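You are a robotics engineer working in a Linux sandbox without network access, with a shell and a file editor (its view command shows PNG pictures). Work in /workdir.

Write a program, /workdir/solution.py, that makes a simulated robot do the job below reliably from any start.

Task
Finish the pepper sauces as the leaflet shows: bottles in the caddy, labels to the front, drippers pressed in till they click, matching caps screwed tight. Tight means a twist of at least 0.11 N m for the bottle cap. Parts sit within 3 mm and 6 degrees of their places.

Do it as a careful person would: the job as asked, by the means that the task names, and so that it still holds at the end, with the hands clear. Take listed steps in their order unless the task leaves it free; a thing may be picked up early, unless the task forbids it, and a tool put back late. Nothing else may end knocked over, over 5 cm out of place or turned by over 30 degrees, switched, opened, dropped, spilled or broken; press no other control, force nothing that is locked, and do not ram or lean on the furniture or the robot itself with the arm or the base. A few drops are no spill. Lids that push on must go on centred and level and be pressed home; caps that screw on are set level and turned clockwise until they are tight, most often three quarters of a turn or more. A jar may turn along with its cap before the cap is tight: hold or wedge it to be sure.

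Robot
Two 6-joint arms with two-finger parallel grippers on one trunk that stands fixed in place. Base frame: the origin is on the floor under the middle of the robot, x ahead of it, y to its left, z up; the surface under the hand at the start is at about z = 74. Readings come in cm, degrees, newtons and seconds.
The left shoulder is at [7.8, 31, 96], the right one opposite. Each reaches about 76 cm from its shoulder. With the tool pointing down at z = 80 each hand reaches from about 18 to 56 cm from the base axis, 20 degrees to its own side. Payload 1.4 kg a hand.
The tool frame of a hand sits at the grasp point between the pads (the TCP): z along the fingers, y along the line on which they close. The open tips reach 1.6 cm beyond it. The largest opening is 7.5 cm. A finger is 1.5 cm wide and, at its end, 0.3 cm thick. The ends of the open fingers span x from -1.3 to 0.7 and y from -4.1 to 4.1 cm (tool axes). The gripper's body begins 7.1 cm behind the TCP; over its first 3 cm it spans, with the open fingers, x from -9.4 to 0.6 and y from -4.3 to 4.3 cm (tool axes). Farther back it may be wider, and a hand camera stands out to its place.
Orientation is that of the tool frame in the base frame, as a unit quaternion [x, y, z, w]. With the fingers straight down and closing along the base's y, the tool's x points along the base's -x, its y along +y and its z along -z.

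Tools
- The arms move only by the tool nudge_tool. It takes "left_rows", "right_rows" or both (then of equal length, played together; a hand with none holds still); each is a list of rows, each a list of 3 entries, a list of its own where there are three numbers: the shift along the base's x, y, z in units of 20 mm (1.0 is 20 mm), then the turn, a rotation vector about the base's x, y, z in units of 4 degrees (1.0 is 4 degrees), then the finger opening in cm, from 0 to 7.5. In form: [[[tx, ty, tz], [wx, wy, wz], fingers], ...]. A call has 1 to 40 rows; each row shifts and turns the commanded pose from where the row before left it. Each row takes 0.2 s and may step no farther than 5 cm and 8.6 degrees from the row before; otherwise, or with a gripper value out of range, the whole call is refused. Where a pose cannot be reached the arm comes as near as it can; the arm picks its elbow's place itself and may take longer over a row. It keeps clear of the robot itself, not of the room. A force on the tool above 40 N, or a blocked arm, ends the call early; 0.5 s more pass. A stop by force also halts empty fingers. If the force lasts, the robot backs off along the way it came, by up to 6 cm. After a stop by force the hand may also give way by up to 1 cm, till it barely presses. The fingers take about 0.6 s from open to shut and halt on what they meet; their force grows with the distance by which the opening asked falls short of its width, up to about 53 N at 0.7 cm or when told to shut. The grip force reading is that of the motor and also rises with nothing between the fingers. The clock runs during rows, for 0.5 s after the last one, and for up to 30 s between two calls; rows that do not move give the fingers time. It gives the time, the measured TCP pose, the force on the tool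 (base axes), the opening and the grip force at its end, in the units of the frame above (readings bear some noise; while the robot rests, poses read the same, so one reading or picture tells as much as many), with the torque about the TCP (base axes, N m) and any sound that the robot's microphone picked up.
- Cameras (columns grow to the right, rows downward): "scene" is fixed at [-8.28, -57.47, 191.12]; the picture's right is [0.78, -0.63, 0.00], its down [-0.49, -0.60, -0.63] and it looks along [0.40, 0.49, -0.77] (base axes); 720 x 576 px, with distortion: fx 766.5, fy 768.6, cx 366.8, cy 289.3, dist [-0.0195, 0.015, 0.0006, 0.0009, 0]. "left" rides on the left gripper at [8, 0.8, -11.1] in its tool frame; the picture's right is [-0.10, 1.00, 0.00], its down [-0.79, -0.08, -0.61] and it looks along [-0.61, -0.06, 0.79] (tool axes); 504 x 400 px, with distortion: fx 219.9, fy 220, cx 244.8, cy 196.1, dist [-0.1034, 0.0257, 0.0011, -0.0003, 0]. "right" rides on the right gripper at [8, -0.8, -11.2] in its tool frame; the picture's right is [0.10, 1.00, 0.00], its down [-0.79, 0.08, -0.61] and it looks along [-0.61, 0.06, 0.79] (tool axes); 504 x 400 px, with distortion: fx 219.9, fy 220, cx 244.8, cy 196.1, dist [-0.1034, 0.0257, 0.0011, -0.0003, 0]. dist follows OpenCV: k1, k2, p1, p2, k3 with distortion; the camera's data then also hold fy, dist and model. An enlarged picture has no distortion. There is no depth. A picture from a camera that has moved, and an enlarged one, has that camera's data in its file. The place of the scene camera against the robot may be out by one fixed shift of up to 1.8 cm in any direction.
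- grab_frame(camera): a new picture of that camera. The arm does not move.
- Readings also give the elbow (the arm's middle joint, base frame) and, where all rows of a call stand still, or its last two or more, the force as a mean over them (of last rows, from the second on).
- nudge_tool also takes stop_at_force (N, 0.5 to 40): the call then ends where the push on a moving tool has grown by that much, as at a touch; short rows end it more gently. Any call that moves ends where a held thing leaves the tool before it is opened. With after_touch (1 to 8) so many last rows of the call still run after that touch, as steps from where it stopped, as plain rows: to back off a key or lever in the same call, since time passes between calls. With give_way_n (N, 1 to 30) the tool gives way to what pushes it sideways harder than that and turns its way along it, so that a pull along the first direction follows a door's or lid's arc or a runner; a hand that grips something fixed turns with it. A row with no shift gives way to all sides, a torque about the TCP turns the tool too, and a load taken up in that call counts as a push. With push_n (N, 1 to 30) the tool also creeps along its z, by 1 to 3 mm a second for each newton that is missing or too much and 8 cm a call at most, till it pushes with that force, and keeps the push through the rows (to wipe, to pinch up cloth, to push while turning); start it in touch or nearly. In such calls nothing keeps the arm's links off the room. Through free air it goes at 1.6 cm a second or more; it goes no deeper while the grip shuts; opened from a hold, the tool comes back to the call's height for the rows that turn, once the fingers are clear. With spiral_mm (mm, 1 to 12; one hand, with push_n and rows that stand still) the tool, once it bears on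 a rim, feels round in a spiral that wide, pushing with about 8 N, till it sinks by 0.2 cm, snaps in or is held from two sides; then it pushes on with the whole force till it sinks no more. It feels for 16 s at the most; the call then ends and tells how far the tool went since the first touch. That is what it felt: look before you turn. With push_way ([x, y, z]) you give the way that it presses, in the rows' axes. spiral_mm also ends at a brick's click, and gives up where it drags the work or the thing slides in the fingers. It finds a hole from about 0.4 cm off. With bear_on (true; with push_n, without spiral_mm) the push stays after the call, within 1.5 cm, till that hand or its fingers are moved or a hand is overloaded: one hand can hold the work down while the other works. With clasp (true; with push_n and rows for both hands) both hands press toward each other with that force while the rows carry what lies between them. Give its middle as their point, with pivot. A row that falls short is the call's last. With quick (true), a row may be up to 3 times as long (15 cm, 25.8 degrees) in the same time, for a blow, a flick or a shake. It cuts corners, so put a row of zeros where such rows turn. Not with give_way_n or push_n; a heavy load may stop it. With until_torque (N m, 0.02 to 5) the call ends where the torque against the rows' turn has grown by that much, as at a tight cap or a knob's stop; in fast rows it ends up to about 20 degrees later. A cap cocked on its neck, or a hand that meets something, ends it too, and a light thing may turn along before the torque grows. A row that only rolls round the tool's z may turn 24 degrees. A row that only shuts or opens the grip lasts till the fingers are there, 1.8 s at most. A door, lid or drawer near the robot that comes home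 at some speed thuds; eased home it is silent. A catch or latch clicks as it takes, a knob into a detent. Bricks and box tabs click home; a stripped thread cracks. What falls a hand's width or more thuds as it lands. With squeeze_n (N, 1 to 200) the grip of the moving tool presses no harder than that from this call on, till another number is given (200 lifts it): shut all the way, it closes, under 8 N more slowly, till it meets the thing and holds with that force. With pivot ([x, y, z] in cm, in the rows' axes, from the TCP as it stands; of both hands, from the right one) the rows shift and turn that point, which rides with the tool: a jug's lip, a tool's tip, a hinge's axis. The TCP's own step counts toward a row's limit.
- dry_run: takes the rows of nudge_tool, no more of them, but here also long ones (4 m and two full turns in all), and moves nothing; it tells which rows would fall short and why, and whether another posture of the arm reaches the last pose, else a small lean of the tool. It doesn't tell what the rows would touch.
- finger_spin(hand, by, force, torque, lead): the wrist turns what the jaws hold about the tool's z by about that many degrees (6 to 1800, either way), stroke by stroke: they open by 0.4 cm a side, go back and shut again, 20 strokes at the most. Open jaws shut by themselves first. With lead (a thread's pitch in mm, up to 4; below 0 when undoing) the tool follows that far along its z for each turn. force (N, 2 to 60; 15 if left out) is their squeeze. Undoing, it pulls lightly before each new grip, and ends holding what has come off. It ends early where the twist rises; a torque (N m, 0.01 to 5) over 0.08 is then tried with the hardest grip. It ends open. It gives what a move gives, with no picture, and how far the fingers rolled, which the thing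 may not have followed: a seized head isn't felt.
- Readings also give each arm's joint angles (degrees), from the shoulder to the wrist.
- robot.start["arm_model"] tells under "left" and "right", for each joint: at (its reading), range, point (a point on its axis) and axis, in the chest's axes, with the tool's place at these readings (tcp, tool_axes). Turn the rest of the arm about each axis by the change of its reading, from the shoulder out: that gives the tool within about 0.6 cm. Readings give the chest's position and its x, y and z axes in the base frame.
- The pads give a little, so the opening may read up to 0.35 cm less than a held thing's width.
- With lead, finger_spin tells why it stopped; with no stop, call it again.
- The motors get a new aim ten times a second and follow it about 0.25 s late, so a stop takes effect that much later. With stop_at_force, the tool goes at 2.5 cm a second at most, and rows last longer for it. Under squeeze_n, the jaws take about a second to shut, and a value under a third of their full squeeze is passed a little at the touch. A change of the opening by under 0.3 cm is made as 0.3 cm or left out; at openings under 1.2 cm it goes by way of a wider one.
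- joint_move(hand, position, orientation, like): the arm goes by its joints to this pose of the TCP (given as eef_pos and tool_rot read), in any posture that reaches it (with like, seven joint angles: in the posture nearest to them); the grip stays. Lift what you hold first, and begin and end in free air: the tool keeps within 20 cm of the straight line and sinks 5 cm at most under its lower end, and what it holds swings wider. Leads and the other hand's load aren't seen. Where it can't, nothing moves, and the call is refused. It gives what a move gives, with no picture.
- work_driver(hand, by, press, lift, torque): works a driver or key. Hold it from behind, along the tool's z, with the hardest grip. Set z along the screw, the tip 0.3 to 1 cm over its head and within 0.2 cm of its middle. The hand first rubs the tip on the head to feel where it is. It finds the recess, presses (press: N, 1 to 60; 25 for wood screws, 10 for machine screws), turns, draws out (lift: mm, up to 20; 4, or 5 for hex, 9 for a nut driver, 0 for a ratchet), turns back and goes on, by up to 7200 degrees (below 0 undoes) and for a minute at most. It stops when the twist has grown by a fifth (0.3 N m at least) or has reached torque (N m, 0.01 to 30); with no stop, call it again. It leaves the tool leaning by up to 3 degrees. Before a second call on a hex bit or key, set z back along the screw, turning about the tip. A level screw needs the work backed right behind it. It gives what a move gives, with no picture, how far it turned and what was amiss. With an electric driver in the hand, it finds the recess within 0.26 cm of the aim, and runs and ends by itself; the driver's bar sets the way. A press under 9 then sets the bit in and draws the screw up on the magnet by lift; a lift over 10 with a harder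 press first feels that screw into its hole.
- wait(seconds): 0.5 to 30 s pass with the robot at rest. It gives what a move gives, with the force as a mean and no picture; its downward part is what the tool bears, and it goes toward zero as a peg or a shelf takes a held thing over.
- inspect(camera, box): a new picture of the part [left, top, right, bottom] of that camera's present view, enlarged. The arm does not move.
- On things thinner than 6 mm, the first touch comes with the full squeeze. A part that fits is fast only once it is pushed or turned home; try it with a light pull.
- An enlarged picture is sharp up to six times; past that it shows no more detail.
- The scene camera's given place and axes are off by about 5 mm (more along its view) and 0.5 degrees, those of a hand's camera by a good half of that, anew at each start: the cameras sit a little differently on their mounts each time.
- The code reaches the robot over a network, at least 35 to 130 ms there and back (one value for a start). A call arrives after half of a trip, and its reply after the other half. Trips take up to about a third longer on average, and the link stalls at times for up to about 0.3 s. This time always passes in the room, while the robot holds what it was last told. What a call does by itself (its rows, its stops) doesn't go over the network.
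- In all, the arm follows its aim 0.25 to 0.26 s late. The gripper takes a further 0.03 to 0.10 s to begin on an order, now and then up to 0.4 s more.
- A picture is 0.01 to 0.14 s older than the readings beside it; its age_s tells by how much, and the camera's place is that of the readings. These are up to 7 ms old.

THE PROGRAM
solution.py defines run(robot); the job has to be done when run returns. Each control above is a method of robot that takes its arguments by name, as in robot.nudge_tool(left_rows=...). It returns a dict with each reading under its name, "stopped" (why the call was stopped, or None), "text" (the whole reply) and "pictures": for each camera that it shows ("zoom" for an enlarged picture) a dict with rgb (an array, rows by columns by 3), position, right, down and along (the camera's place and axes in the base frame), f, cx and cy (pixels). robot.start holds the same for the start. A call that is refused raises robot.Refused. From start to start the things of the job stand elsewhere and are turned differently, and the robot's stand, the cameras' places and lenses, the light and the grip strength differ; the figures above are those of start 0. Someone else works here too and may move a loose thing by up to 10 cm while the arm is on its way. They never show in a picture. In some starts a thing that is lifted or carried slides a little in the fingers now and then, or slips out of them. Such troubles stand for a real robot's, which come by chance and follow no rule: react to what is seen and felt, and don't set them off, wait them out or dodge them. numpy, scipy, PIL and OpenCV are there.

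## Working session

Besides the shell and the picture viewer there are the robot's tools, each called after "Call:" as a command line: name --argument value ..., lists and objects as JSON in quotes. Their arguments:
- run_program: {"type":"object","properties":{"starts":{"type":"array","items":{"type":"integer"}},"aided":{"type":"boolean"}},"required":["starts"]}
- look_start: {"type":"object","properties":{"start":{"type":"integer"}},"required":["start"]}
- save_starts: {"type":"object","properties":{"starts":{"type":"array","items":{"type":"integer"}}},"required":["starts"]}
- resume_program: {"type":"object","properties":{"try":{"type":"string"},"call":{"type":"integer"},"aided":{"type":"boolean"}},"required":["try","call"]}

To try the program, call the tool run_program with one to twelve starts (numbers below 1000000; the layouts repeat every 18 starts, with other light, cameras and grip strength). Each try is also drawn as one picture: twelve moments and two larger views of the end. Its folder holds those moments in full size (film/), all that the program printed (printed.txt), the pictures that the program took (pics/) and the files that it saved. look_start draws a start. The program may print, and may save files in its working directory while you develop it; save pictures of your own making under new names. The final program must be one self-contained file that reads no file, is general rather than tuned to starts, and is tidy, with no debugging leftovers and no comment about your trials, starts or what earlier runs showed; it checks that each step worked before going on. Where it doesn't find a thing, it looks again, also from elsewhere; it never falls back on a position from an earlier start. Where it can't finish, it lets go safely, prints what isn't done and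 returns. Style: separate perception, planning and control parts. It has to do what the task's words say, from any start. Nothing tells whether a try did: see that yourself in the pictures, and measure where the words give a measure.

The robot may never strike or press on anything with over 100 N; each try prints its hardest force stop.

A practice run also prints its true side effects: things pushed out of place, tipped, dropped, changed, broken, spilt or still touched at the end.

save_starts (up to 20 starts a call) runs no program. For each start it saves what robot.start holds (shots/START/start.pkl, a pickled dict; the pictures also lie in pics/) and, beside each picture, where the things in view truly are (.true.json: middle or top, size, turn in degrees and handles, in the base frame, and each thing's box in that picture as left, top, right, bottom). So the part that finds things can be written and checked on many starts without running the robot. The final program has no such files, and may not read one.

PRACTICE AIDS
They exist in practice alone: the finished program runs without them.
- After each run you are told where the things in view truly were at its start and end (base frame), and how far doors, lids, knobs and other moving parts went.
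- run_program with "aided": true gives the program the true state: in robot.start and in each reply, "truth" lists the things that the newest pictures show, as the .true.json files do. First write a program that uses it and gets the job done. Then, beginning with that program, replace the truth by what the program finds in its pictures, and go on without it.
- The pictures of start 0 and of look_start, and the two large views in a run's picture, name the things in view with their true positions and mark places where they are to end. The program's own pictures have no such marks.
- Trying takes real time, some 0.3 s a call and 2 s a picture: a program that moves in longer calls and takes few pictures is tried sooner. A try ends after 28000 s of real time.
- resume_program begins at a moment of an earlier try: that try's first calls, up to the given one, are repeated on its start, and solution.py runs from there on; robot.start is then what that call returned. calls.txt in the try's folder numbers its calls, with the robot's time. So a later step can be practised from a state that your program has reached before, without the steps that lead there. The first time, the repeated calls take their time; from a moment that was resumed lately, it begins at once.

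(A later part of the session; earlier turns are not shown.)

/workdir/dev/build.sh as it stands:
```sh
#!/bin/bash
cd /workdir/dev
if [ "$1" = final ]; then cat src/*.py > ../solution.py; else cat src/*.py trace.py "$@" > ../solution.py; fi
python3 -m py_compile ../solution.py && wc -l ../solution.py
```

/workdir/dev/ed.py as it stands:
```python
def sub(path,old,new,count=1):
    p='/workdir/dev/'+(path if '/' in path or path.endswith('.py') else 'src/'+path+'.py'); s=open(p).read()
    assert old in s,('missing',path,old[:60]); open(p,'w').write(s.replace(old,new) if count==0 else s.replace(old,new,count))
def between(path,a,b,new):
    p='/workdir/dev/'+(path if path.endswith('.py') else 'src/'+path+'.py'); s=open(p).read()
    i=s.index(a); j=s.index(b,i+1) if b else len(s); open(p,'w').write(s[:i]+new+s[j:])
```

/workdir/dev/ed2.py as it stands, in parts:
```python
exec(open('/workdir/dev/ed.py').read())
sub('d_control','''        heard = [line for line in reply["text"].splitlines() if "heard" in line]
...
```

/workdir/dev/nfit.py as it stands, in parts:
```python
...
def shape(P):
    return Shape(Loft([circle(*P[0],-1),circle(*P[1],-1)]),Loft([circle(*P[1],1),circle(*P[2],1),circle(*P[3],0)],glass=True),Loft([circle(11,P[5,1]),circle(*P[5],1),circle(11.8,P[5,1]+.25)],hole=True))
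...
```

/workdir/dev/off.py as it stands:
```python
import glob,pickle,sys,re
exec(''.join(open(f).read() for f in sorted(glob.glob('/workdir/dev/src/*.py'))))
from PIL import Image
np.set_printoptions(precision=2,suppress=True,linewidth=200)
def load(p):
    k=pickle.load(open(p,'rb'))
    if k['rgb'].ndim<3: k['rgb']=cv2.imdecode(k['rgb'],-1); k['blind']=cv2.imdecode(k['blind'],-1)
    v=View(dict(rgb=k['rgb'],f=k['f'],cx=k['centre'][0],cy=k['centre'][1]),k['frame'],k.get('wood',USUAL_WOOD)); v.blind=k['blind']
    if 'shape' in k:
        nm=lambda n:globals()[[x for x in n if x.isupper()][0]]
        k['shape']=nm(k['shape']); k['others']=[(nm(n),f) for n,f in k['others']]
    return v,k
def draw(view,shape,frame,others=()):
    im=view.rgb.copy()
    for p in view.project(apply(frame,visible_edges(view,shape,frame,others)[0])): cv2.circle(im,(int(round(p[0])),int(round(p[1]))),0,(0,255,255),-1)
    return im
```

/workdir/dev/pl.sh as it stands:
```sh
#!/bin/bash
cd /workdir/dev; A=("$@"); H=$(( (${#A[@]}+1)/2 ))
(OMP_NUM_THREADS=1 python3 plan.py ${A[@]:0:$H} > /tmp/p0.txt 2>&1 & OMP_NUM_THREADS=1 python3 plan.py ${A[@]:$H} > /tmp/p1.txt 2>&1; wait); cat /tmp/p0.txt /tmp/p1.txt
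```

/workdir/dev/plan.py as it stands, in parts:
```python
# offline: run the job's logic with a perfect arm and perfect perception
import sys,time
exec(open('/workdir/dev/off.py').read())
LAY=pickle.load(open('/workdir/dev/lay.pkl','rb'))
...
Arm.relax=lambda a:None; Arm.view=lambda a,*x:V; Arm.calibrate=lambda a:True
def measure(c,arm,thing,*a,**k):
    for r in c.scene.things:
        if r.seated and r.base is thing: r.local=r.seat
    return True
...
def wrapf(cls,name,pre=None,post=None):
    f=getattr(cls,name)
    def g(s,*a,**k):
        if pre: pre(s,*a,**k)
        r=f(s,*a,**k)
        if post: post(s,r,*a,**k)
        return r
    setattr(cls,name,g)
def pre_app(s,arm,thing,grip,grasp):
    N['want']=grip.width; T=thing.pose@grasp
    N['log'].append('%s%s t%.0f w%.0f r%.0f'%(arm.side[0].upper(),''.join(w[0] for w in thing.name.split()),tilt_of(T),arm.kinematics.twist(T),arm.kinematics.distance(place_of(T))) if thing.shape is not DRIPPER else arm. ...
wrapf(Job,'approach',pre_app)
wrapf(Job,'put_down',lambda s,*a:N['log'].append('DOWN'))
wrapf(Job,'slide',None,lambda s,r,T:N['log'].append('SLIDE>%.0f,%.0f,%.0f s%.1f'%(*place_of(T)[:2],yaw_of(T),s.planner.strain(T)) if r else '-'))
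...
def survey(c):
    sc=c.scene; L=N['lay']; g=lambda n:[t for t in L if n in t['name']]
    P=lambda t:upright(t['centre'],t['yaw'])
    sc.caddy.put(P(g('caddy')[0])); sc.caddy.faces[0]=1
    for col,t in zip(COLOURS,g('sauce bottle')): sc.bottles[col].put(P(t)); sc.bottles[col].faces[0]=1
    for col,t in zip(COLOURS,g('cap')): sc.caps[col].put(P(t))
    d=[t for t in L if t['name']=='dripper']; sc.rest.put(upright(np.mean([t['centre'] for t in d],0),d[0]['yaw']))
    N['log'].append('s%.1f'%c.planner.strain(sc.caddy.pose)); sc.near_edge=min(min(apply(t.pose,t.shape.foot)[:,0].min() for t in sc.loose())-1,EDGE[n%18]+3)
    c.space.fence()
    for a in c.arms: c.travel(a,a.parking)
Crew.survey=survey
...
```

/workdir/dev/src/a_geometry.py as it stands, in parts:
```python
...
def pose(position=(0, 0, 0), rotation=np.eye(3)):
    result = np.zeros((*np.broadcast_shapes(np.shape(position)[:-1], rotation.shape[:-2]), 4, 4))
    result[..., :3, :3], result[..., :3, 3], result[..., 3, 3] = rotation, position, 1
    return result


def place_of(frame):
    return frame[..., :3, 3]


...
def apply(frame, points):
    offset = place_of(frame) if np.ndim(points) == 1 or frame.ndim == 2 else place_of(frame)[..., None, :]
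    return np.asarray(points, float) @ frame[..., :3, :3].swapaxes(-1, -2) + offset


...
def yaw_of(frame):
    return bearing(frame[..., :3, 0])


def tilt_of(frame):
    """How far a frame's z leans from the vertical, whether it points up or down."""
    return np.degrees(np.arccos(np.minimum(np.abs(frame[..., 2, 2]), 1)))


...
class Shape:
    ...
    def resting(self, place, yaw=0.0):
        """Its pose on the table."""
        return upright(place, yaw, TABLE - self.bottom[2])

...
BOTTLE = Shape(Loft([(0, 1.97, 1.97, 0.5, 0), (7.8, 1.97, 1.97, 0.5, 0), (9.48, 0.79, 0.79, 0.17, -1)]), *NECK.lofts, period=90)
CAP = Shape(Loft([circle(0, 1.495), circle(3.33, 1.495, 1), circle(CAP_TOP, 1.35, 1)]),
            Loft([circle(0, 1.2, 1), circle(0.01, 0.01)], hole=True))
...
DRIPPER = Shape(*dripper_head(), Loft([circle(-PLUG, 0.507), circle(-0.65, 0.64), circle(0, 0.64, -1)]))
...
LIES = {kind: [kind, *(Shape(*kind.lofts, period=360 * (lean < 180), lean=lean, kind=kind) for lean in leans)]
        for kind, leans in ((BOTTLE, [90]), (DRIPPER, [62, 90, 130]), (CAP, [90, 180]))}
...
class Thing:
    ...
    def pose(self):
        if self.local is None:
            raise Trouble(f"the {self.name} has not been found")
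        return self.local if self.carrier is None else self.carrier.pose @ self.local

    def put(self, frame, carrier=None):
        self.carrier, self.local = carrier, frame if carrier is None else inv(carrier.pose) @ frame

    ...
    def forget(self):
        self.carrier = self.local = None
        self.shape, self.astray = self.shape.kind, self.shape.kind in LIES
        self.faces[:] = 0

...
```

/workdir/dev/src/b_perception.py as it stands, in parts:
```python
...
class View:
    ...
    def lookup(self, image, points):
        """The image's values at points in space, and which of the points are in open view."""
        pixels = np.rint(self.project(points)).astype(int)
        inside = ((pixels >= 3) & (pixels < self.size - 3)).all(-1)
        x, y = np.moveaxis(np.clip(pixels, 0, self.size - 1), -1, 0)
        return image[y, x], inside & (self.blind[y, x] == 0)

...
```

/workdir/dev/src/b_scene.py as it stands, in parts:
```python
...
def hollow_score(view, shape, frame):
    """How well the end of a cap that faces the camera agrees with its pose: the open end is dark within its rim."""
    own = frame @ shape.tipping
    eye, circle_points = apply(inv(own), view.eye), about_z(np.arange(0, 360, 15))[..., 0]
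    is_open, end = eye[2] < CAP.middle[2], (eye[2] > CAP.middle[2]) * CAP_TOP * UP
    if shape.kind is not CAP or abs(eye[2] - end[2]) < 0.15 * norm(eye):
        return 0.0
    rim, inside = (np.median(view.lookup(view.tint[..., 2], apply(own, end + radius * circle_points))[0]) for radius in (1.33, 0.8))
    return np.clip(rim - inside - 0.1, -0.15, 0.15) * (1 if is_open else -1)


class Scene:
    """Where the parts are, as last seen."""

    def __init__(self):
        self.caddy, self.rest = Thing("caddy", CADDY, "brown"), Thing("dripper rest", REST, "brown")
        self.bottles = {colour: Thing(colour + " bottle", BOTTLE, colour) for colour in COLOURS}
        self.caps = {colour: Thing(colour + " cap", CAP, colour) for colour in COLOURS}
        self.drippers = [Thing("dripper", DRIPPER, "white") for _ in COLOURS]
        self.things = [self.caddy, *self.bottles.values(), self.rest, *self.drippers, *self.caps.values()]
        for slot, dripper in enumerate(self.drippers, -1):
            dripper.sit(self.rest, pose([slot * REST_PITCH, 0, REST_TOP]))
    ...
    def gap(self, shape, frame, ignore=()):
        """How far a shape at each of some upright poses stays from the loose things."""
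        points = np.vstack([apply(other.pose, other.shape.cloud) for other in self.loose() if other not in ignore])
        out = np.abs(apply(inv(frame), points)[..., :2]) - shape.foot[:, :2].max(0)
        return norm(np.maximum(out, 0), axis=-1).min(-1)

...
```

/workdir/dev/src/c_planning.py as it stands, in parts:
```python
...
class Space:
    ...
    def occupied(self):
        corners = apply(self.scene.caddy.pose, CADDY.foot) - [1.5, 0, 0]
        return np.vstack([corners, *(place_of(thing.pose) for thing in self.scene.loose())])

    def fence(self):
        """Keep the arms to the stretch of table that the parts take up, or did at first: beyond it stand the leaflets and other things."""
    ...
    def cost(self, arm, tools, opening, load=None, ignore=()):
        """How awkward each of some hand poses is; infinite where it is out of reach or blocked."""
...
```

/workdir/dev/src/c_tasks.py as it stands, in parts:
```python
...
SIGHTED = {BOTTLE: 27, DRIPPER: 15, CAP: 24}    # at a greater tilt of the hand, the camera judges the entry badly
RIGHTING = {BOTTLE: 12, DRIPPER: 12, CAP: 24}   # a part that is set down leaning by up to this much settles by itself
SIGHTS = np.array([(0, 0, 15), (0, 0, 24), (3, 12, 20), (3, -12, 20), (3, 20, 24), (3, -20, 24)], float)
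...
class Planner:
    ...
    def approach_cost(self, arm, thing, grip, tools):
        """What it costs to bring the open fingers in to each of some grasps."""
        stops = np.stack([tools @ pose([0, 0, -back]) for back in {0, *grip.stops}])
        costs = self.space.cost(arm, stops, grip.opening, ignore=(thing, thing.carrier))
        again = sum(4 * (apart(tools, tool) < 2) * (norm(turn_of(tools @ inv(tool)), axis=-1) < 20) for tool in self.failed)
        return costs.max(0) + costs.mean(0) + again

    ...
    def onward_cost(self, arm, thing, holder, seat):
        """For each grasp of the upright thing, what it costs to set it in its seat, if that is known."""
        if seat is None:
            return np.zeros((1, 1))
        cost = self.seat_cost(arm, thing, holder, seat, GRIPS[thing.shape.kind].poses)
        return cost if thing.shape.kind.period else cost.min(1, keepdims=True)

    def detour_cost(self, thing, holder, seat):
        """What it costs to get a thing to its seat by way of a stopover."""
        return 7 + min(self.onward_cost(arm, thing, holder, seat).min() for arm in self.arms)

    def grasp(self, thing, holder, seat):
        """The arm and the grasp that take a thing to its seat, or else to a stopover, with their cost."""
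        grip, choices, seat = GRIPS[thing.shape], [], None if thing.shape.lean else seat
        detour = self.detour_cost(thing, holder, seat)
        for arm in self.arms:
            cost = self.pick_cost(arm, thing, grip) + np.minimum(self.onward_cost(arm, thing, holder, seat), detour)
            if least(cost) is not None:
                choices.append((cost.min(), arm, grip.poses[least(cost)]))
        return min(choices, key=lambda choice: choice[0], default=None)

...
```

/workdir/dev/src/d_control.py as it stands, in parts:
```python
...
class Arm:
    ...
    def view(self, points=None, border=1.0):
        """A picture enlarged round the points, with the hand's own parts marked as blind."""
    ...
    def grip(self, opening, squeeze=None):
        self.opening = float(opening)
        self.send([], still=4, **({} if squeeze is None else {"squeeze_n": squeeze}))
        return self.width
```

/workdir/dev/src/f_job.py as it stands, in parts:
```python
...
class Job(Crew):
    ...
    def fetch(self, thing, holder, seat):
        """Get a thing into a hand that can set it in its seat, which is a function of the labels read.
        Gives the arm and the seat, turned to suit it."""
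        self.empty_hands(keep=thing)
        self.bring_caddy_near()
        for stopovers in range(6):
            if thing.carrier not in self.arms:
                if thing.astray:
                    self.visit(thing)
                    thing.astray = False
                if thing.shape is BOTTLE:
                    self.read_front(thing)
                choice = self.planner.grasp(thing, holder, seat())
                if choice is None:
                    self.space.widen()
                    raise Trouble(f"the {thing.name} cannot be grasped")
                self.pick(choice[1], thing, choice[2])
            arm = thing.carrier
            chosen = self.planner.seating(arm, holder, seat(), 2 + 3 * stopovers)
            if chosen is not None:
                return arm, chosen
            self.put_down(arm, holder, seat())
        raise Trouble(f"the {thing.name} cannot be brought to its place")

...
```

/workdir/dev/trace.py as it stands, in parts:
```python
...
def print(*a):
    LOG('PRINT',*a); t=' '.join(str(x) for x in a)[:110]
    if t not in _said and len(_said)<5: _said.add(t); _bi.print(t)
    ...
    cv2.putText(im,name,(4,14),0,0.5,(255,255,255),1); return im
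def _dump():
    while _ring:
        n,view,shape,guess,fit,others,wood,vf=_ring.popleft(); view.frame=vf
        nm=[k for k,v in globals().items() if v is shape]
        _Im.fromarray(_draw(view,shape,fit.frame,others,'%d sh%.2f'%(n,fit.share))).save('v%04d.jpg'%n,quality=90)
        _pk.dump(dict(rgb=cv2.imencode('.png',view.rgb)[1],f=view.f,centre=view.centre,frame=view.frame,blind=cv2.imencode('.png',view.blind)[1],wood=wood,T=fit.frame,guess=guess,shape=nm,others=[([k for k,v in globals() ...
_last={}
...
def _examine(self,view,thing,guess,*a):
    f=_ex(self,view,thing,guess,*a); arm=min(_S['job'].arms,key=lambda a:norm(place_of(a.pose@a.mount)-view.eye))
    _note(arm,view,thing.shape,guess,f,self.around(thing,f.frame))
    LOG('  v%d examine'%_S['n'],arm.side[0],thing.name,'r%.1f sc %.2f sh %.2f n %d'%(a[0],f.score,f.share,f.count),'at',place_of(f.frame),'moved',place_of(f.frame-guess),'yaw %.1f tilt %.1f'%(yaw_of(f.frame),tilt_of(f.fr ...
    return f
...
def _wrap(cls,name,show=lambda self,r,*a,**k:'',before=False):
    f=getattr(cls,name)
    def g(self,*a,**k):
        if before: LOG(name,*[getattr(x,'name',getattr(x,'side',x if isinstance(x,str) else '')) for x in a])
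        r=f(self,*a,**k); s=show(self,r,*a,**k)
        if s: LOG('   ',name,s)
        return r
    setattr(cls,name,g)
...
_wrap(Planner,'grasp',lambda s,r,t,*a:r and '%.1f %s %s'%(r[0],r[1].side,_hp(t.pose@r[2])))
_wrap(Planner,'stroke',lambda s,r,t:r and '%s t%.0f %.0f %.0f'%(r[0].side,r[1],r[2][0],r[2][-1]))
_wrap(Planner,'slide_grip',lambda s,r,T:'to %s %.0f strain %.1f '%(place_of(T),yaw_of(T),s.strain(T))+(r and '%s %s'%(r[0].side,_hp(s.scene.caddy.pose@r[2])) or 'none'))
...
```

View /tmp/caps.png

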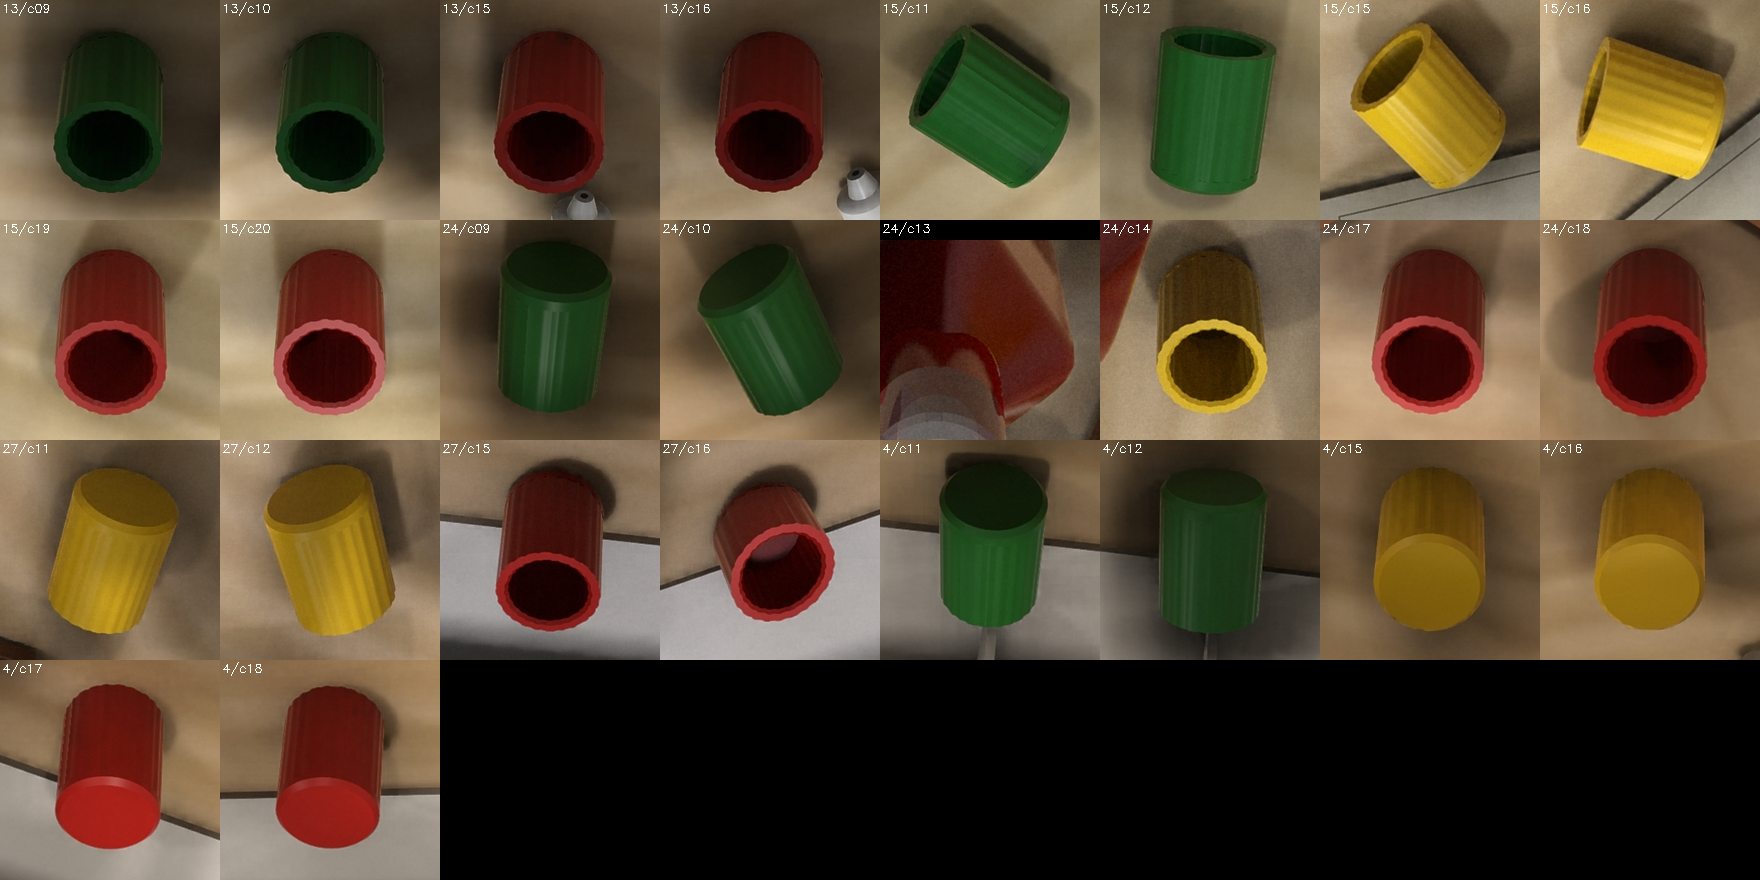

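```bash
cd /workdir/dev; python3 - <<'E'
exec(open('/workdir/dev/ed.py').read())
between('b_scene','    rim, inside = (np.median','\n\nclass Scene','''    rim, inside = (view.lookup(view.tint[..., 2], apply(own, end + radius * circle_points))[0] for radius in (1.29, 1.0))
    return np.clip(np.median(rim - inside) - 0.2, -0.15, 0.15) * (1 if is_open else -1)
''')
sub('plan.py',"    c.space.fence()\n","    c.space.taken=c.space.occupied(); c.space.fence()\n")
E
cd ../runs; OMP_NUM_THREADS=1 python3 ../dev/lie3.py '036_start*/c[0-9]*.pkl' | cut -c1-40 | tr '\n' ';'; cd ../dev; time ./pl.sh $(seq 0 17) | cut -c1-330
```

```text
start13/c09.pkl green 75.7 L180 L0 m1.30;start13/c10.pkl green 75.7 L180 L0 m1.32;start13/c15.pkl red 75.7 L180 L0 m1.32 C;start13/c16.pkl red 75.7 L180 L0 m1.33 C;start15/c11.pkl green 75.5 L90 L90 m1.26;start15/c12.pkl green 75.5 L90 L90 m1.30;start15/c15.pkl yellow 75.5 L90 L90 m1.2;start15/c16.pkl yellow 75.5 L90 L90 m1.3;start15/c19.pkl red 75.7 L180 L0 m1.33 C;start15/c20.pkl red 75.7 L180 L0 m1.33 C;start24/c09.pkl green 75.5 L90 L90 m1.43;start24/c10.pkl green 75.5 L90 L90 m1.49;start24/c13.pkl red 75.7 L90 L90 m0.91 C;start24/c14.pkl yellow 75.7 L180 L0 m1.3;start24/c17.pkl red 75.7 L180 L0 m1.31 C;start24/c18.pkl red 75.7 L180 L0 m1.29 C;start27/c11.pkl yellow 75.5 L90 L90 m1.4;start27/c12.pkl yellow 75.5 L90 L90 m1.4;start27/c15.pkl red 75.9 L180 L0 m1.30 C;start27/c16.pkl red 75.9 L180 L0 m1.20 C;start4/c11.pkl green 75.6 L90 L0 m1.03 C;start4/c12.pkl green 75.6 L90 L90 m1.30 ;start4/c15.pkl yellow 75.7 L0 L0 m1.38 C;start4/c16.pkl yellow 75.7 L0 L0 m1.38 C;start4/c17.pkl red 75.7 L0 L0 m1.45 C f0;start4/c18.pkl red 75.7 L0 L0 m1.44 C f0;
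Still running in the background as job /tmp/bash_jobs.1000/5d79d1072ad9 (pid 12119).
```

```bash
cat /tmp/p0.txt /tmp/p1.txt | cut -c1-330; ls /tmp/bash_jobs.1000/5d79d1072ad9
```

```text
0 OK 44s s44.1|Lc t20 w-30 r55|SLIDE>43,3,-83 s5.0|Lrb t15 w50 r33|Lyb t25 w-5 r50|Lgb t25 w9 r56|Rd t18|Rd t0|Rd t12|Rgc t20 w-85 r46|l132t0|Ryc t20 w-26 r50|l132t10|Rrc t40 w-12 r63|DOWN|Rrc t10 w-57 r35|r132t10|PUSHl15>0.50 []
1 OK 47s s19.4|Rc t20 w-18 r56|SLIDE>41,-6,-77 s0.7|Lyb t15 w41 r43|Lrb t15 w23 r48|DOWN|Rrb t15 w4 r54|Lgb t25 w-45 r55|Rd t0*3|Rrc t10 w29 r49|r132t0|Rgc t30 w-43 r58|l132t0|Ryc t40 w2 r62|DOWN|Ryc t10 w-29 r40|r132t0|PUSHr15>0.07 []
2 OK 38s s6.1|Lc t20 w40 r44|SLIDE>44,0,-72 s3.4|Rrb t15 w54 r52|Lyb t15 w-17 r31|Lgb t15 w-6 r49|Ld t18|Rd t0|Rd t12|Rgc t20 w-84 r33|l132t0|Rrc t30 w-10 r51|r132t10|Ryc t30 w-11 r54|r132t10 []
3 OK 38s s6.7|Lc t20 w44 r37|SLIDE>40,5,-66 s2.9|Lrb t15 w-64 r28|Lyb t7 w-72 r37|Lgb t15 w-102 r43|Ld t18|Rd t12|Rd t0|Rrc t10 w48 r43|r132t10|Rgc t30 w-2 r46|l132t0|Ryc t20 w-15 r49|l132t0 []
4 OK 42s s0.2|Lyb t15 w96 r17|Lrb t15 w-32 r37|Lgb t25 w-69 r37|Ld t12|Rd t0*2|Rrc t0 w-107 r31|r132t0|Rgc t10 w-95 r32|l132t0|Ryc t30 w-13 r38|l132t0 []
5 OK 46s s35.0|Rc t20 w-52 r51|SLIDE>41,-3,-67 s0.3|Lyb t15 w21 r46|Lrb t15 w-79 r46|DOWN|Lrb t25 w-86 r37|Lgb t25 w-54 r52|Rd t0*3|Rgc t10 w-98 r38|l132t0|Rrc t10 w-76 r50|r132t0|Ryc t30 w-8 r57|r132t0|PUSHl15>0.08 []
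6 OK 44s s1.6|Lrb t15 w36 r24|Lyb t7 w-64 r32|Lgb t25 w-28 r45|Rd t18|Rd t0*2|Ryc t10 w81 r28|l132t0|Rrc t10 w-94 r33|r132t10|Rgc t30 w6 r35|l132t0 []
7 FAIL 4 592s s24.6|Lc t20 w-25 r53|SLIDE>41,1,62 s5.7|Lrb t15 w64 r36|Lgb t25 w13 r50|Lyb t15 w-13 r51|Rd t0*2|DOWN|Rd t0|DOWN|Rd t0|DOWN|Rd t0|DOWN|Rd t0|DOWN|Rd t0|DOWN|Rd t0|DOWN|Rd t0|DOWN|Rd t0|DOWN|Rd t0|DOWN|Rd t0|DOWN|Rd t0|DOWN|Rd t0|DOWN|Rd t0|DOWN|Rd t0|DOWN|Rd t0|DOWN|Rd t0|DOWN|Rd t0|DOWN|Rd t0|DOWN|Rd t0|DOWN|Rd t
9 OK 34s s4.0|Rrb t15 w-59 r43|Lgb t15 w37 r39|Lyb t25 w-41 r49|Rd t0*3|Ryc t10 w6 r41|r132t10|Rgc t10 w-86 r42|r132t10|Rrc t30 w5 r48|r132t10 []
10 OK 40s s3.1|Lrb t15 w-4 r34|Lyb t15 w-7 r36|Lgb t15 w-45 r45|Rd t0|Rd t18|Rd t0|Ryc t10 w-68 r40|l132t0|Rgc t20 w-87 r41|l132t0|Rrc t30 w-8 r51|r132t0 []
11 OK 36s s21.3|Rc t20 w-63 r53|SLIDE>41,-9,-104 s1.3|Rrb t15 w-20 r47|Lyb t25 w-36 r38|Lgb t15 w-34 r45|Rd t0|Rd t6|Rd t0|Rrc t10 w-12 r39|r132t0|Rgc t10 w-11 r48|r132t10|Ryc t30 w-9 r54|r132t0|PUSHl11>0.22 []
12 OK 41s s12.0|Lc t20 w10 r53|SLIDE>42,-7,-77 s1.0|Rrb t15 w-15 r48|Lgb t15 w-72 r44|Lyb t15 w70 r44|Rd t0*3|Ryc t10 w-8 r36|r132t0|Rgc t10 w-4 r40|l132t10|Rrc t10 w96 r44|r132t0|PUSHl8>0.58 []
13 OK 45s s4.3|Lc t20 w20 r41|SLIDE>39,-0,-95 s1.8|Lrb t15 w-60 r27|Lyb t7 w30 r39|Lgb t15 w-44 r40|Rd t0|Rd t12|Rd t0|Rgc t20 w-28 r38|l132t0|Rrc t10 w-97 r47|r132t0|Ryc t40 w19 r54|DOWN|Ryc t10 w16 r41|r132t0 []
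14 OK 49s s14.8|Lc t20 w59 r43|SLIDE>40,3,-56 s1.4|Lrb t15 w-77 r33|Lyb t15 w-33 r35|Lgb t15 w-8 r53|Rd t12*2|Rd t0|Ryc t10 w-10 r53|l132t0|Rgc t20 w-68 r53|l132t0|Rrc t40 w-4 r64|DOWN|Rrc t10 w-46 r33|r132t10|PUSHl11>0.17 []
15 OK 41s s4.1|Lgb t15 w-70 r28|Lrb t15 w-47 r36|Lyb t15 w-7 r39|Ld t0*3|Rgc t20 w-95 r34|l132t0|Lrc t20 w-31 r56|l132t10|Lyc t10 w-16 r49|l132t0 []
16 OK 53s s0.0|Lrb t15 w-56 r23|Lyb t15 w15 r38|DOWN|Lyb t15 w92 r29|Lgb t15 w-26 r41|DOWN|Lgb t15 w98 r29|Rd t0*3|Rrc t10 w-93 r32|r132t0|Rgc t30 w-1 r45|l132t0|Ryc t30 w-11 r46|r132t0 []
17 OK 41s s5.3|Lc t20 w67 r50|SLIDE>44,-5,-72 s1.4|Rrb t25 w32 r56|Lyb t15 w33 r33|DOWN|Lyb t15 w31 r31|Lgb t15 w-59 r51|Rd t0*2|Rd t12|Ryc t10 w-28 r44|r132t10|Rrc t10 w-106 r49|r132t0|Rgc t30 w-4 r52|l132t10 []
pid
stderr
stdout
waiter
```

```bash
kill -- -$(cat /tmp/bash_jobs.1000/5d79d1072ad9/pid) 2>/dev/null; cd /workdir/dev; python3 - <<'E'
exec(open('/workdir/dev/ed.py').read())
between('c_tasks','        for other in self.arms:\n            ahead = grip.awkward','    def strain','''        headings = slice(None if lie.period else 1)     # a round thing can be taken from any side, however it was set down
        for other in self.arms:
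            ahead = (grip.awkward + self.onward_cost(other, thing, holder, None if lie.lean else seat))[:, headings].ravel()
            for index in np.argsort(ahead)[:3]:
                tools = frames @ grip.poses[:, headings].reshape(-1, 4, 4)[index]
                costs.append(ahead[index] + self.approach_cost(other, thing, grip, tools))
        return np.min(costs, 0 if lie.period else (0, 2)).reshape(len(frames), -1)

''')
E
timeout 400 ./pl.sh 7 8 | cut -c1-330
```

```text
(no output)
```

```bash
cd /workdir/dev; pkill -f plan.py; cat /tmp/p0.txt /tmp/p1.txt | cut -c1-300; python3 - <<'E'
exec(open('/workdir/dev/ed.py').read())
sub('plan.py',"wrapf(Job,'put_down',lambda s,*a:N['log'].append('DOWN'))","""def pre_down(s,*a):
    N['log'].append('DOWN')
    if N['log'].count('DOWN')>12: raise RuntimeError('loop')
wrapf(Job,'put_down',pre_down)
import os
if os.environ.get('V'):
    wrapf(Planner,'stopover',None,lambda s,r,arm,h=None,seat=None:_p('stop',arm.side,arm.load.name,'L%d'%r[0].lean,place_of(r[1]),yaw_of(r[1]),r[2]))
    wrapf(Planner,'grasp',None,lambda s,r,t,h,seat:_p('grasp',t.name,place_of(t.pose),r and (r[0],r[1].side,tilt_of(t.pose@r[2])),[s.onward_cost(a,t,h,seat).ravel()[:8] for a in s.arms]))
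    wrapf(Planner,'seating',None,lambda s,r,a,h,seat,p:_p('seating',a.side,r is not None,p,'at',place_of(h.pose)))""")
E
V=1 OMP_NUM_THREADS=1 timeout 200 python3 plan.py 7 | cut -c1-260 | sed -n 12,42p
```

```text
8 OK 40s s17.5|Rc t20 w-43 r51|SLIDE>43,-7,-71 s1.3|Rrb t15 w-25 r51|Lyb t15 w-15 r50|DOWN|Lyb t15 w87 r36|Lgb t15 w16 r52|Rd t0*3|Rgc t10 w-79 r45|r132t10|Ryc t10 w8 r51|r132t0|Rrc t30 w-1 r61|r132t0|PUSHl12>0.41 []
grasp dripper [ 39.64 -17.81  75.6 ] (np.float64(7.0), 'right', np.float64(1.2074182697257333e-06)) [array([0.03, 0.09, 0.  , 0.36, 3.24, 9.  ]), array([ inf,  inf,  inf,  inf, 3.24, 9.  ])]
grasp dripper [ 40.16 -27.79  75.6 ] (np.float64(7.0), 'right', np.float64(1.2074182697257333e-06)) [array([0.03, 0.09, 0.  , 0.36, 3.24, 9.  ]), array([ inf,  inf,  inf,  inf, 3.24, 9.  ])]
grasp dripper [ 39.64 -17.81  75.6 ] (np.float64(7.0), 'right', np.float64(1.2074182697257333e-06)) [array([0.03, 0.09, 0.  , 0.36, 3.24, 9.  ]), array([ inf,  inf,  inf,  inf, 3.24, 9.  ])]
seating right False 2 at [44.43  8.   75.  ]
stop right dripper L0 [ 50.   -26.9   74.81] 0.0 0.0
grasp dripper [ 50.   -26.9   74.01] (np.float64(7.0), 'right', np.float64(8.537736462515939e-07)) [array([0.03, 0.09, 0.  , 0.36, 3.24, 9.  ]), array([ inf,  inf,  inf,  inf, 3.24, 9.  ])]
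seating right False 5 at [44.43  8.   75.  ]
stop right dripper L0 [ 50.   -26.9   74.81] 0.0 0.0
grasp dripper [ 50.   -26.9   74.01] (np.float64(7.0), 'right', np.float64(0.0)) [array([0.03, 0.09, 0.  , 0.36, 3.24, 9.  ]), array([ inf,  inf,  inf,  inf, 3.24, 9.  ])]
seating right False 8 at [44.43  8.   75.  ]
stop right dripper L0 [ 50.   -26.9   74.81] 0.0 0.0
grasp dripper [ 50.   -26.9   74.01] (np.float64(7.0), 'right', np.float64(0.0)) [array([0.03, 0.09, 0.  , 0.36, 3.24, 9.  ]), array([ inf,  inf,  inf,  inf, 3.24, 9.  ])]
seating right False 11 at [44.43  8.   75.  ]
stop right dripper L0 [ 50.   -26.9   74.81] 0.0 0.0
grasp dripper [ 50.   -26.9   74.01] (np.float64(7.0), 'right', np.float64(0.0)) [array([0.03, 0.09, 0.  , 0.36, 3.24, 9.  ]), array([ inf,  inf,  inf,  inf, 3.24, 9.  ])]
seating right False 14 at [44.43  8.   75.  ]
stop right dripper L0 [ 50.   -26.9   74.81] 0.0 0.0
grasp dripper [ 50.   -26.9   74.01] (np.float64(7.0), 'right', np.float64(0.0)) [array([0.03, 0.09, 0.  , 0.36, 3.24, 9.  ]), array([ inf,  inf,  inf,  inf, 3.24, 9.  ])]
seating right False 17 at [44.43  8.   75.  ]
stop right dripper L0 [ 50.   -26.9   74.81] 0.0 0.0
grasp dripper [ 50.   -26.9   74.01] (np.float64(7.0), 'right', np.float64(0.0)) [array([0.03, 0.09, 0.  , 0.36, 3.24, 9.  ]), array([ inf,  inf,  inf,  inf, 3.24, 9.  ])]
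grasp dripper [ 40.16 -27.79  75.6 ] (np.float64(7.0), 'right', np.float64(1.2074182697257333e-06)) [array([0.03, 0.09, 0.  , 0.36, 3.24, 9.  ]), array([ inf,  inf,  inf,  inf, 3.24, 9.  ])]
grasp dripper [ 50.   -26.9   74.01] (np.float64(7.0), 'right', np.float64(0.0)) [array([0.03, 0.09, 0.  , 0.36, 3.24, 9.  ]), array([ inf,  inf,  inf,  inf, 3.24, 9.  ])]
seating right False 2 at [44.43  8.   75.  ]
stop right dripper L0 [ 50.   -26.9   74.81] 0.0 0.0
grasp dripper [ 50.   -26.9   74.01] (np.float64(7.0), 'right', np.float64(0.0)) [array([0.03, 0.09, 0.  , 0.36, 3.24, 9.  ]), array([ inf,  inf,  inf,  inf, 3.24, 9.  ])]
seating right False 5 at [44.43  8.   75.  ]
stop right dripper L0 [ 50.   -26.9   74.81] 0.0 0.0
grasp dripper [ 50.   -26.9   74.01] (np.float64(7.0), 'right', np.float64(0.0)) [array([0.03, 0.09, 0.  , 0.36, 3.24, 9.  ]), array([ inf,  inf,  inf,  inf, 3.24, 9.  ])]
seating right False 8 at [44.43  8.   75.  ]
stop right dripper L0 [ 50.   -26.9   74.81] 0.0 0.0
```

```bash
cd /workdir/dev; sed -n '/def stopover/,/def strain/p' src_old9/c_tasks.py; python3 - <<'E'
import pickle
L=pickle.load(open('lay.pkl','rb'));E=pickle.load(open('edge.pkl','rb'))
print(E)
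for t in L[7]: print(t['name'],t['centre'],t.get('yaw'))
E
```

```text
    def stopover(self, arm, holder=None, seat=None):
        """Where to set a held thing down, so that it can be taken anew for its seat, or so that more of its sides show."""
        thing, grip = arm.load, GRIPS[arm.load.shape]
        spots = self.free_spots(arm, thing.shape, thing.pose if seat is None else holder.pose @ seat, 14)
        frames = shifted(spots[:, None] @ spun(np.arange(0, 360, 20)), -thing.shape.bottom)
        cost = self.place_cost(arm, thing, frames @ inv(thing.local)) + np.arange(len(spots))[:, None] / 10
        for side in np.flatnonzero(thing.faces > -0.5) if thing.period and thing.front is None else ():
            away = yaw_of(frames) + side * thing.period - 90 - arm.kinematics.radial(place_of(frames))
            cost += 4 * np.clip(np.cos(np.radians(away)), -0.2, 0.4)
        if seat is not None:
            onward = [np.full(cost.shape, 40.0)]
            for other in self.arms:
                ahead = self.onward_cost(other, thing, holder, seat) + grip.awkward
                for index in np.argsort(ahead.ravel())[:3]:
                    tools = frames @ grip.poses.reshape(-1, 4, 4)[index]
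                    onward.append(ahead.ravel()[index] + self.approach_cost(other, thing, grip, tools))
            cost = cost + np.min(onward, 0)
        return None if least(cost) is None else frames[least(cost)]

    def strain(self, frames):
{0: np.float64(29.0), 1: np.float64(28.5), 2: np.float64(19.0), 3: np.float64(24.5), 4: np.float64(20.5), 5: np.float64(29.5), 6: np.float64(20.0), 7: np.float64(27.0), 8: np.float64(31.0), 9: np.float64(20.5), 10: np.float64(18.0), 11: np.float64(27.0), 12: np.float64(19.5), 13: np.float64(20.5), 14: np.float64(25.0), 15: np.float64(26.5), 16: np.float64(18.5), 17: np.float64(24.5)}
sauce caddy [48.8, -4.9, 76.0] 22.0
pepper sauce bottle [55.1, 19.3, 79.9] 91.0
pepper sauce bottle [56.7, 27.0, 79.9] 74.0
pepper sauce bottle [39.6, 17.3, 79.9] -137.0
dripper [39.6, -17.8, 76.0] -87.0
bottle cap [55.2, -35.9, 75.7] -104.0
dripper [39.9, -22.8, 76.0] -87.0
bottle cap [59.1, -19.8, 75.7] -162.0
dripper [40.2, -27.8, 76.0] -87.0
bottle cap [61.0, -26.2, 75.7] -112.0
dripper rest [39.9, -22.8, 74.8] -87.0
measuring cup [35.0, -61.0, 93.6] -90.0
```

```bash
cd /workdir/dev; python3 - <<'E'
exec(open('/workdir/dev/ed.py').read())
sub('c_tasks',"RIGHTING = {","DETOUR = {BOTTLE: 7, DRIPPER: 11, CAP: 7}       # the cost of a stopover on the table, where a dripper stands none too firmly\nRIGHTING = {")
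sub('c_tasks',"return 7 + min(self.onward_cost","return DETOUR[thing.shape.kind] + min(self.onward_cost")
sub('c_tasks','''    def grasp(self, thing, holder, seat):
        """The arm and the grasp that take a thing to its seat, or else to a stopover, with their cost."""''','''    def grasp(self, thing, holder, seat, patience=0):
        """The arm and the grasp that take a thing to its seat, or to a stopover if that is better by more than `patience`,
        with their cost."""''')
sub('c_tasks',"        detour = self.detour_cost(thing, holder, seat)\n","        detour = self.detour_cost(thing, holder, seat) + patience\n")
sub('f_job',"self.planner.grasp(thing, holder, seat())","self.planner.grasp(thing, holder, seat(), 3 * stopovers)")
sub('plan.py',"lambda s,r,t,h,seat:_p('grasp'","lambda s,r,t,h,seat,*a:_p('grasp'")
# fallen parts offline
sub('plan.py',"    N['log'].append('s%.1f'","""    c.space.taken=np.zeros((0,3))
    N['log'].append('s%.1f'""")
sub('plan.py',"    c.space.taken=c.space.occupied(); c.space.fence()\n","""    c.space.taken=c.space.occupied(); c.space.fence()
    if os.environ.get('F'):
        r=np.random.default_rng(n); lies=[l for k in LIES for l in LIES[k][1:]]; lie=lies[int(os.environ['F']) if os.environ['F']!='r' else r.integers(len(lies))]
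        th=[t for t in sc.things if t.shape is lie.kind][r.integers(3)]; th.forget(); th.shape=lie
        for _ in range(500):
            T=lie.resting([r.uniform(sc.near_edge+5,c.space.taken[:,0].max()-2),r.uniform(-25,25)],r.uniform(0,360))
            if sc.gap(lie,T[None])[0]>3: break
        th.put(T); N['log'].append('FALLEN %s L%d %.0f,%.0f y%.0f'%(th.name,lie.lean,*place_of(T)[:2],yaw_of(T))); N['fallen']=th
""")
sub('plan.py',"    N['want']=grip.width; T=thing.pose@grasp\n","""    N['want']=grip.width; T=thing.pose@grasp
    if thing.shape.lean: N['log'].append('[L%d]'%thing.shape.lean)
""")
sub('plan.py',"def measure(c,arm,thing,*a,**k):\n","def measure(c,arm,thing,*a,**k):\n    if thing.shape is BOTTLE and thing is N.get('fallen'): thing.faces[0]=1\n")
sub('plan.py',"import os\n","")
sub('plan.py',"import sys,time\n","import sys,time,os\n")
sub('plan.py',"wrapf(Job,'put_down',pre_down)","wrapf(Job,'put_down',pre_down)\nwrapf(Planner,'stopover',None,lambda s,r,*a:(r[0].lean or r[2]) and N['log'].append('L%d-%.0f'%(r[0].lean,r[2])))")
E
(timeout 500 ./pl.sh 7 1 0 13) | cut -c1-330;  F=r timeout 300 ./pl.sh 2 3 4 6 | cut -c1-420
```

```text
7 OK 36s s24.6|Lc t20 w-25 r53|SLIDE>41,1,62 s5.7|Lrb t15 w64 r36|Lgb t25 w13 r50|Lyb t15 w-13 r51|Rd t0|Ld t24|Rd t12|Rgc t10 w-97 r50|r132t0|Ryc t20 w-8 r54|l132t10|Rrc t30 w-11 r55|l132t0|PUSHl12>0.42 []
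1 OK 43s s19.4|Rc t20 w-18 r56|SLIDE>41,-6,-77 s0.7|Lyb t15 w41 r43|Lrb t15 w23 r48|DOWN|Rrb t15 w4 r54|Lgb t25 w-45 r55|Rd t0*3|Rrc t10 w29 r49|r132t0|Rgc t30 w-43 r58|l132t0|Ryc t40 w2 r62|DOWN|Ryc t10 w-29 r40|r132t0|PUSHr15>0.07 []
0 OK 41s s44.1|Lc t20 w-30 r55|SLIDE>43,3,-83 s5.0|Lrb t15 w50 r33|Lyb t25 w-5 r50|Lgb t25 w9 r56|Rd t18|Rd t0|Rd t12|Rgc t20 w-85 r46|l132t0|Ryc t20 w-26 r50|l132t10|Rrc t40 w-12 r63|DOWN|Rrc t10 w-67 r35|r132t10|PUSHl15>0.50 []
13 OK 41s s4.3|Lc t20 w20 r41|SLIDE>39,-0,-95 s1.8|Lrb t15 w-60 r27|Lyb t7 w30 r39|Lgb t15 w-44 r40|Rd t0|Rd t12|Rd t0|Rgc t20 w-28 r38|l132t0|Rrc t10 w-97 r47|r132t0|Ryc t40 w19 r54|DOWN|Ryc t10 w16 r41|r132t0 []
2 OK 54s s6.1|FALLEN green cap L180 29,-11 y-123|Lc t20 w40 r44|SLIDE>44,0,-72 s3.4|Rrb t15 w54 r52|Lyb t15 w-17 r31|Lgb t15 w-6 r49|Ld t18|Rd t0|Rd t12|[L180]|Lgc t40 w-32 r47|DOWN|L90-6|[L90]|Rgc t40 w2 r57|DOWN|L0-6|Lgc t10 w-51 r36|l132t0|Rrc t30 w-10 r51|r132t10|Ryc t30 w-11 r54|r132t10 []
3 OK 43s s6.7|FALLEN green cap L90 46,22 y-166|Lc t20 w44 r37|SLIDE>40,5,-66 s2.9|Lrb t15 w-64 r28|Lyb t7 w-72 r37|Lgb t15 w-102 r43|Ld t18|Rd t12|Rd t0|[L90]|Lgc t35 w25 r41|DOWN|L0-6|Lgc t0 w-58 r39|l132t0|Rrc t10 w48 r43|r132t10|Ryc t20 w-15 r49|l132t0 []
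4 OK 46s s0.2|FALLEN red cap L90 33,24 y29|Lyb t15 w96 r17|Lrb t15 w-32 r37|Lgb t25 w-69 r37|Ld t12|Rd t0*2|[L90]|Lrc t25 w42 r28|DOWN|L0-18|Lrc t10 w0 r31|r132t0|Rgc t10 w-95 r32|l132t0|Ryc t30 w-13 r38|l132t0 []
6 OK 44s s1.6|FALLEN dripper L90 31,-7 y135|Lrb t15 w36 r24|Lyb t7 w-64 r32|Lgb t25 w-28 r45|Rd t18|Rd t0|[L90]|Ld t30 w11 r43|DOWN|L0-6|Ld t0|Ryc t10 w81 r28|l132t0|Rrc t10 w-94 r33|r132t10|Rgc t30 w6 r35|l132t0 []
```

```bash
cd /workdir/dev; python3 - <<'E'
exec(open('/workdir/dev/ed.py').read())
sub('trace.py',"def _dump():","""def _nm(s):
    return [k for k,v in globals().items() if v is s and k.isupper()] or ['LIES[%s][%d]'%(_nm(s.kind)[0],LIES[s.kind].index(s))]
def _dump():""")
sub('trace.py',"nm=[k for k,v in globals().items() if v is shape]","nm=_nm(shape)")
sub('trace.py',"others=[([k for k,v in globals().items() if v is s],f) for s,f in others]","others=[(_nm(s),f) for s,f in others]")
sub('trace.py',"arm.side[0],thing.name,'r%.1f","arm.side[0],thing.name+(' L%d'%thing.shape.lean if thing.shape.lean else ''),'r%.1f")
sub('trace.py',"_wrap(Planner,'stroke'","_wrap(Planner,'stopover',lambda s,r,*a:'L%d %s %.0f short %.0f'%(r[0].lean,place_of(r[1]),yaw_of(r[1]),r[2]))\n_wrap(Scene,'identify',lambda s,r,v,t,*a:'%s L%d sh %.2f sc %.2f'%(t.name,t.shape.lean,r.share,r.score))\n_wrap(Planner,'stroke'")
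sub('off.py',"nm=lambda n:globals()[[x for x in n if x.isupper()][0]]","nm=lambda n:eval([x for x in n if x.isupper()][0])")
E
cp -r src src_old10; ./build.sh; python3 -m pyflakes src/../../solution.py 2>/dev/null | head
```

```text
2322 ../solution.py
```

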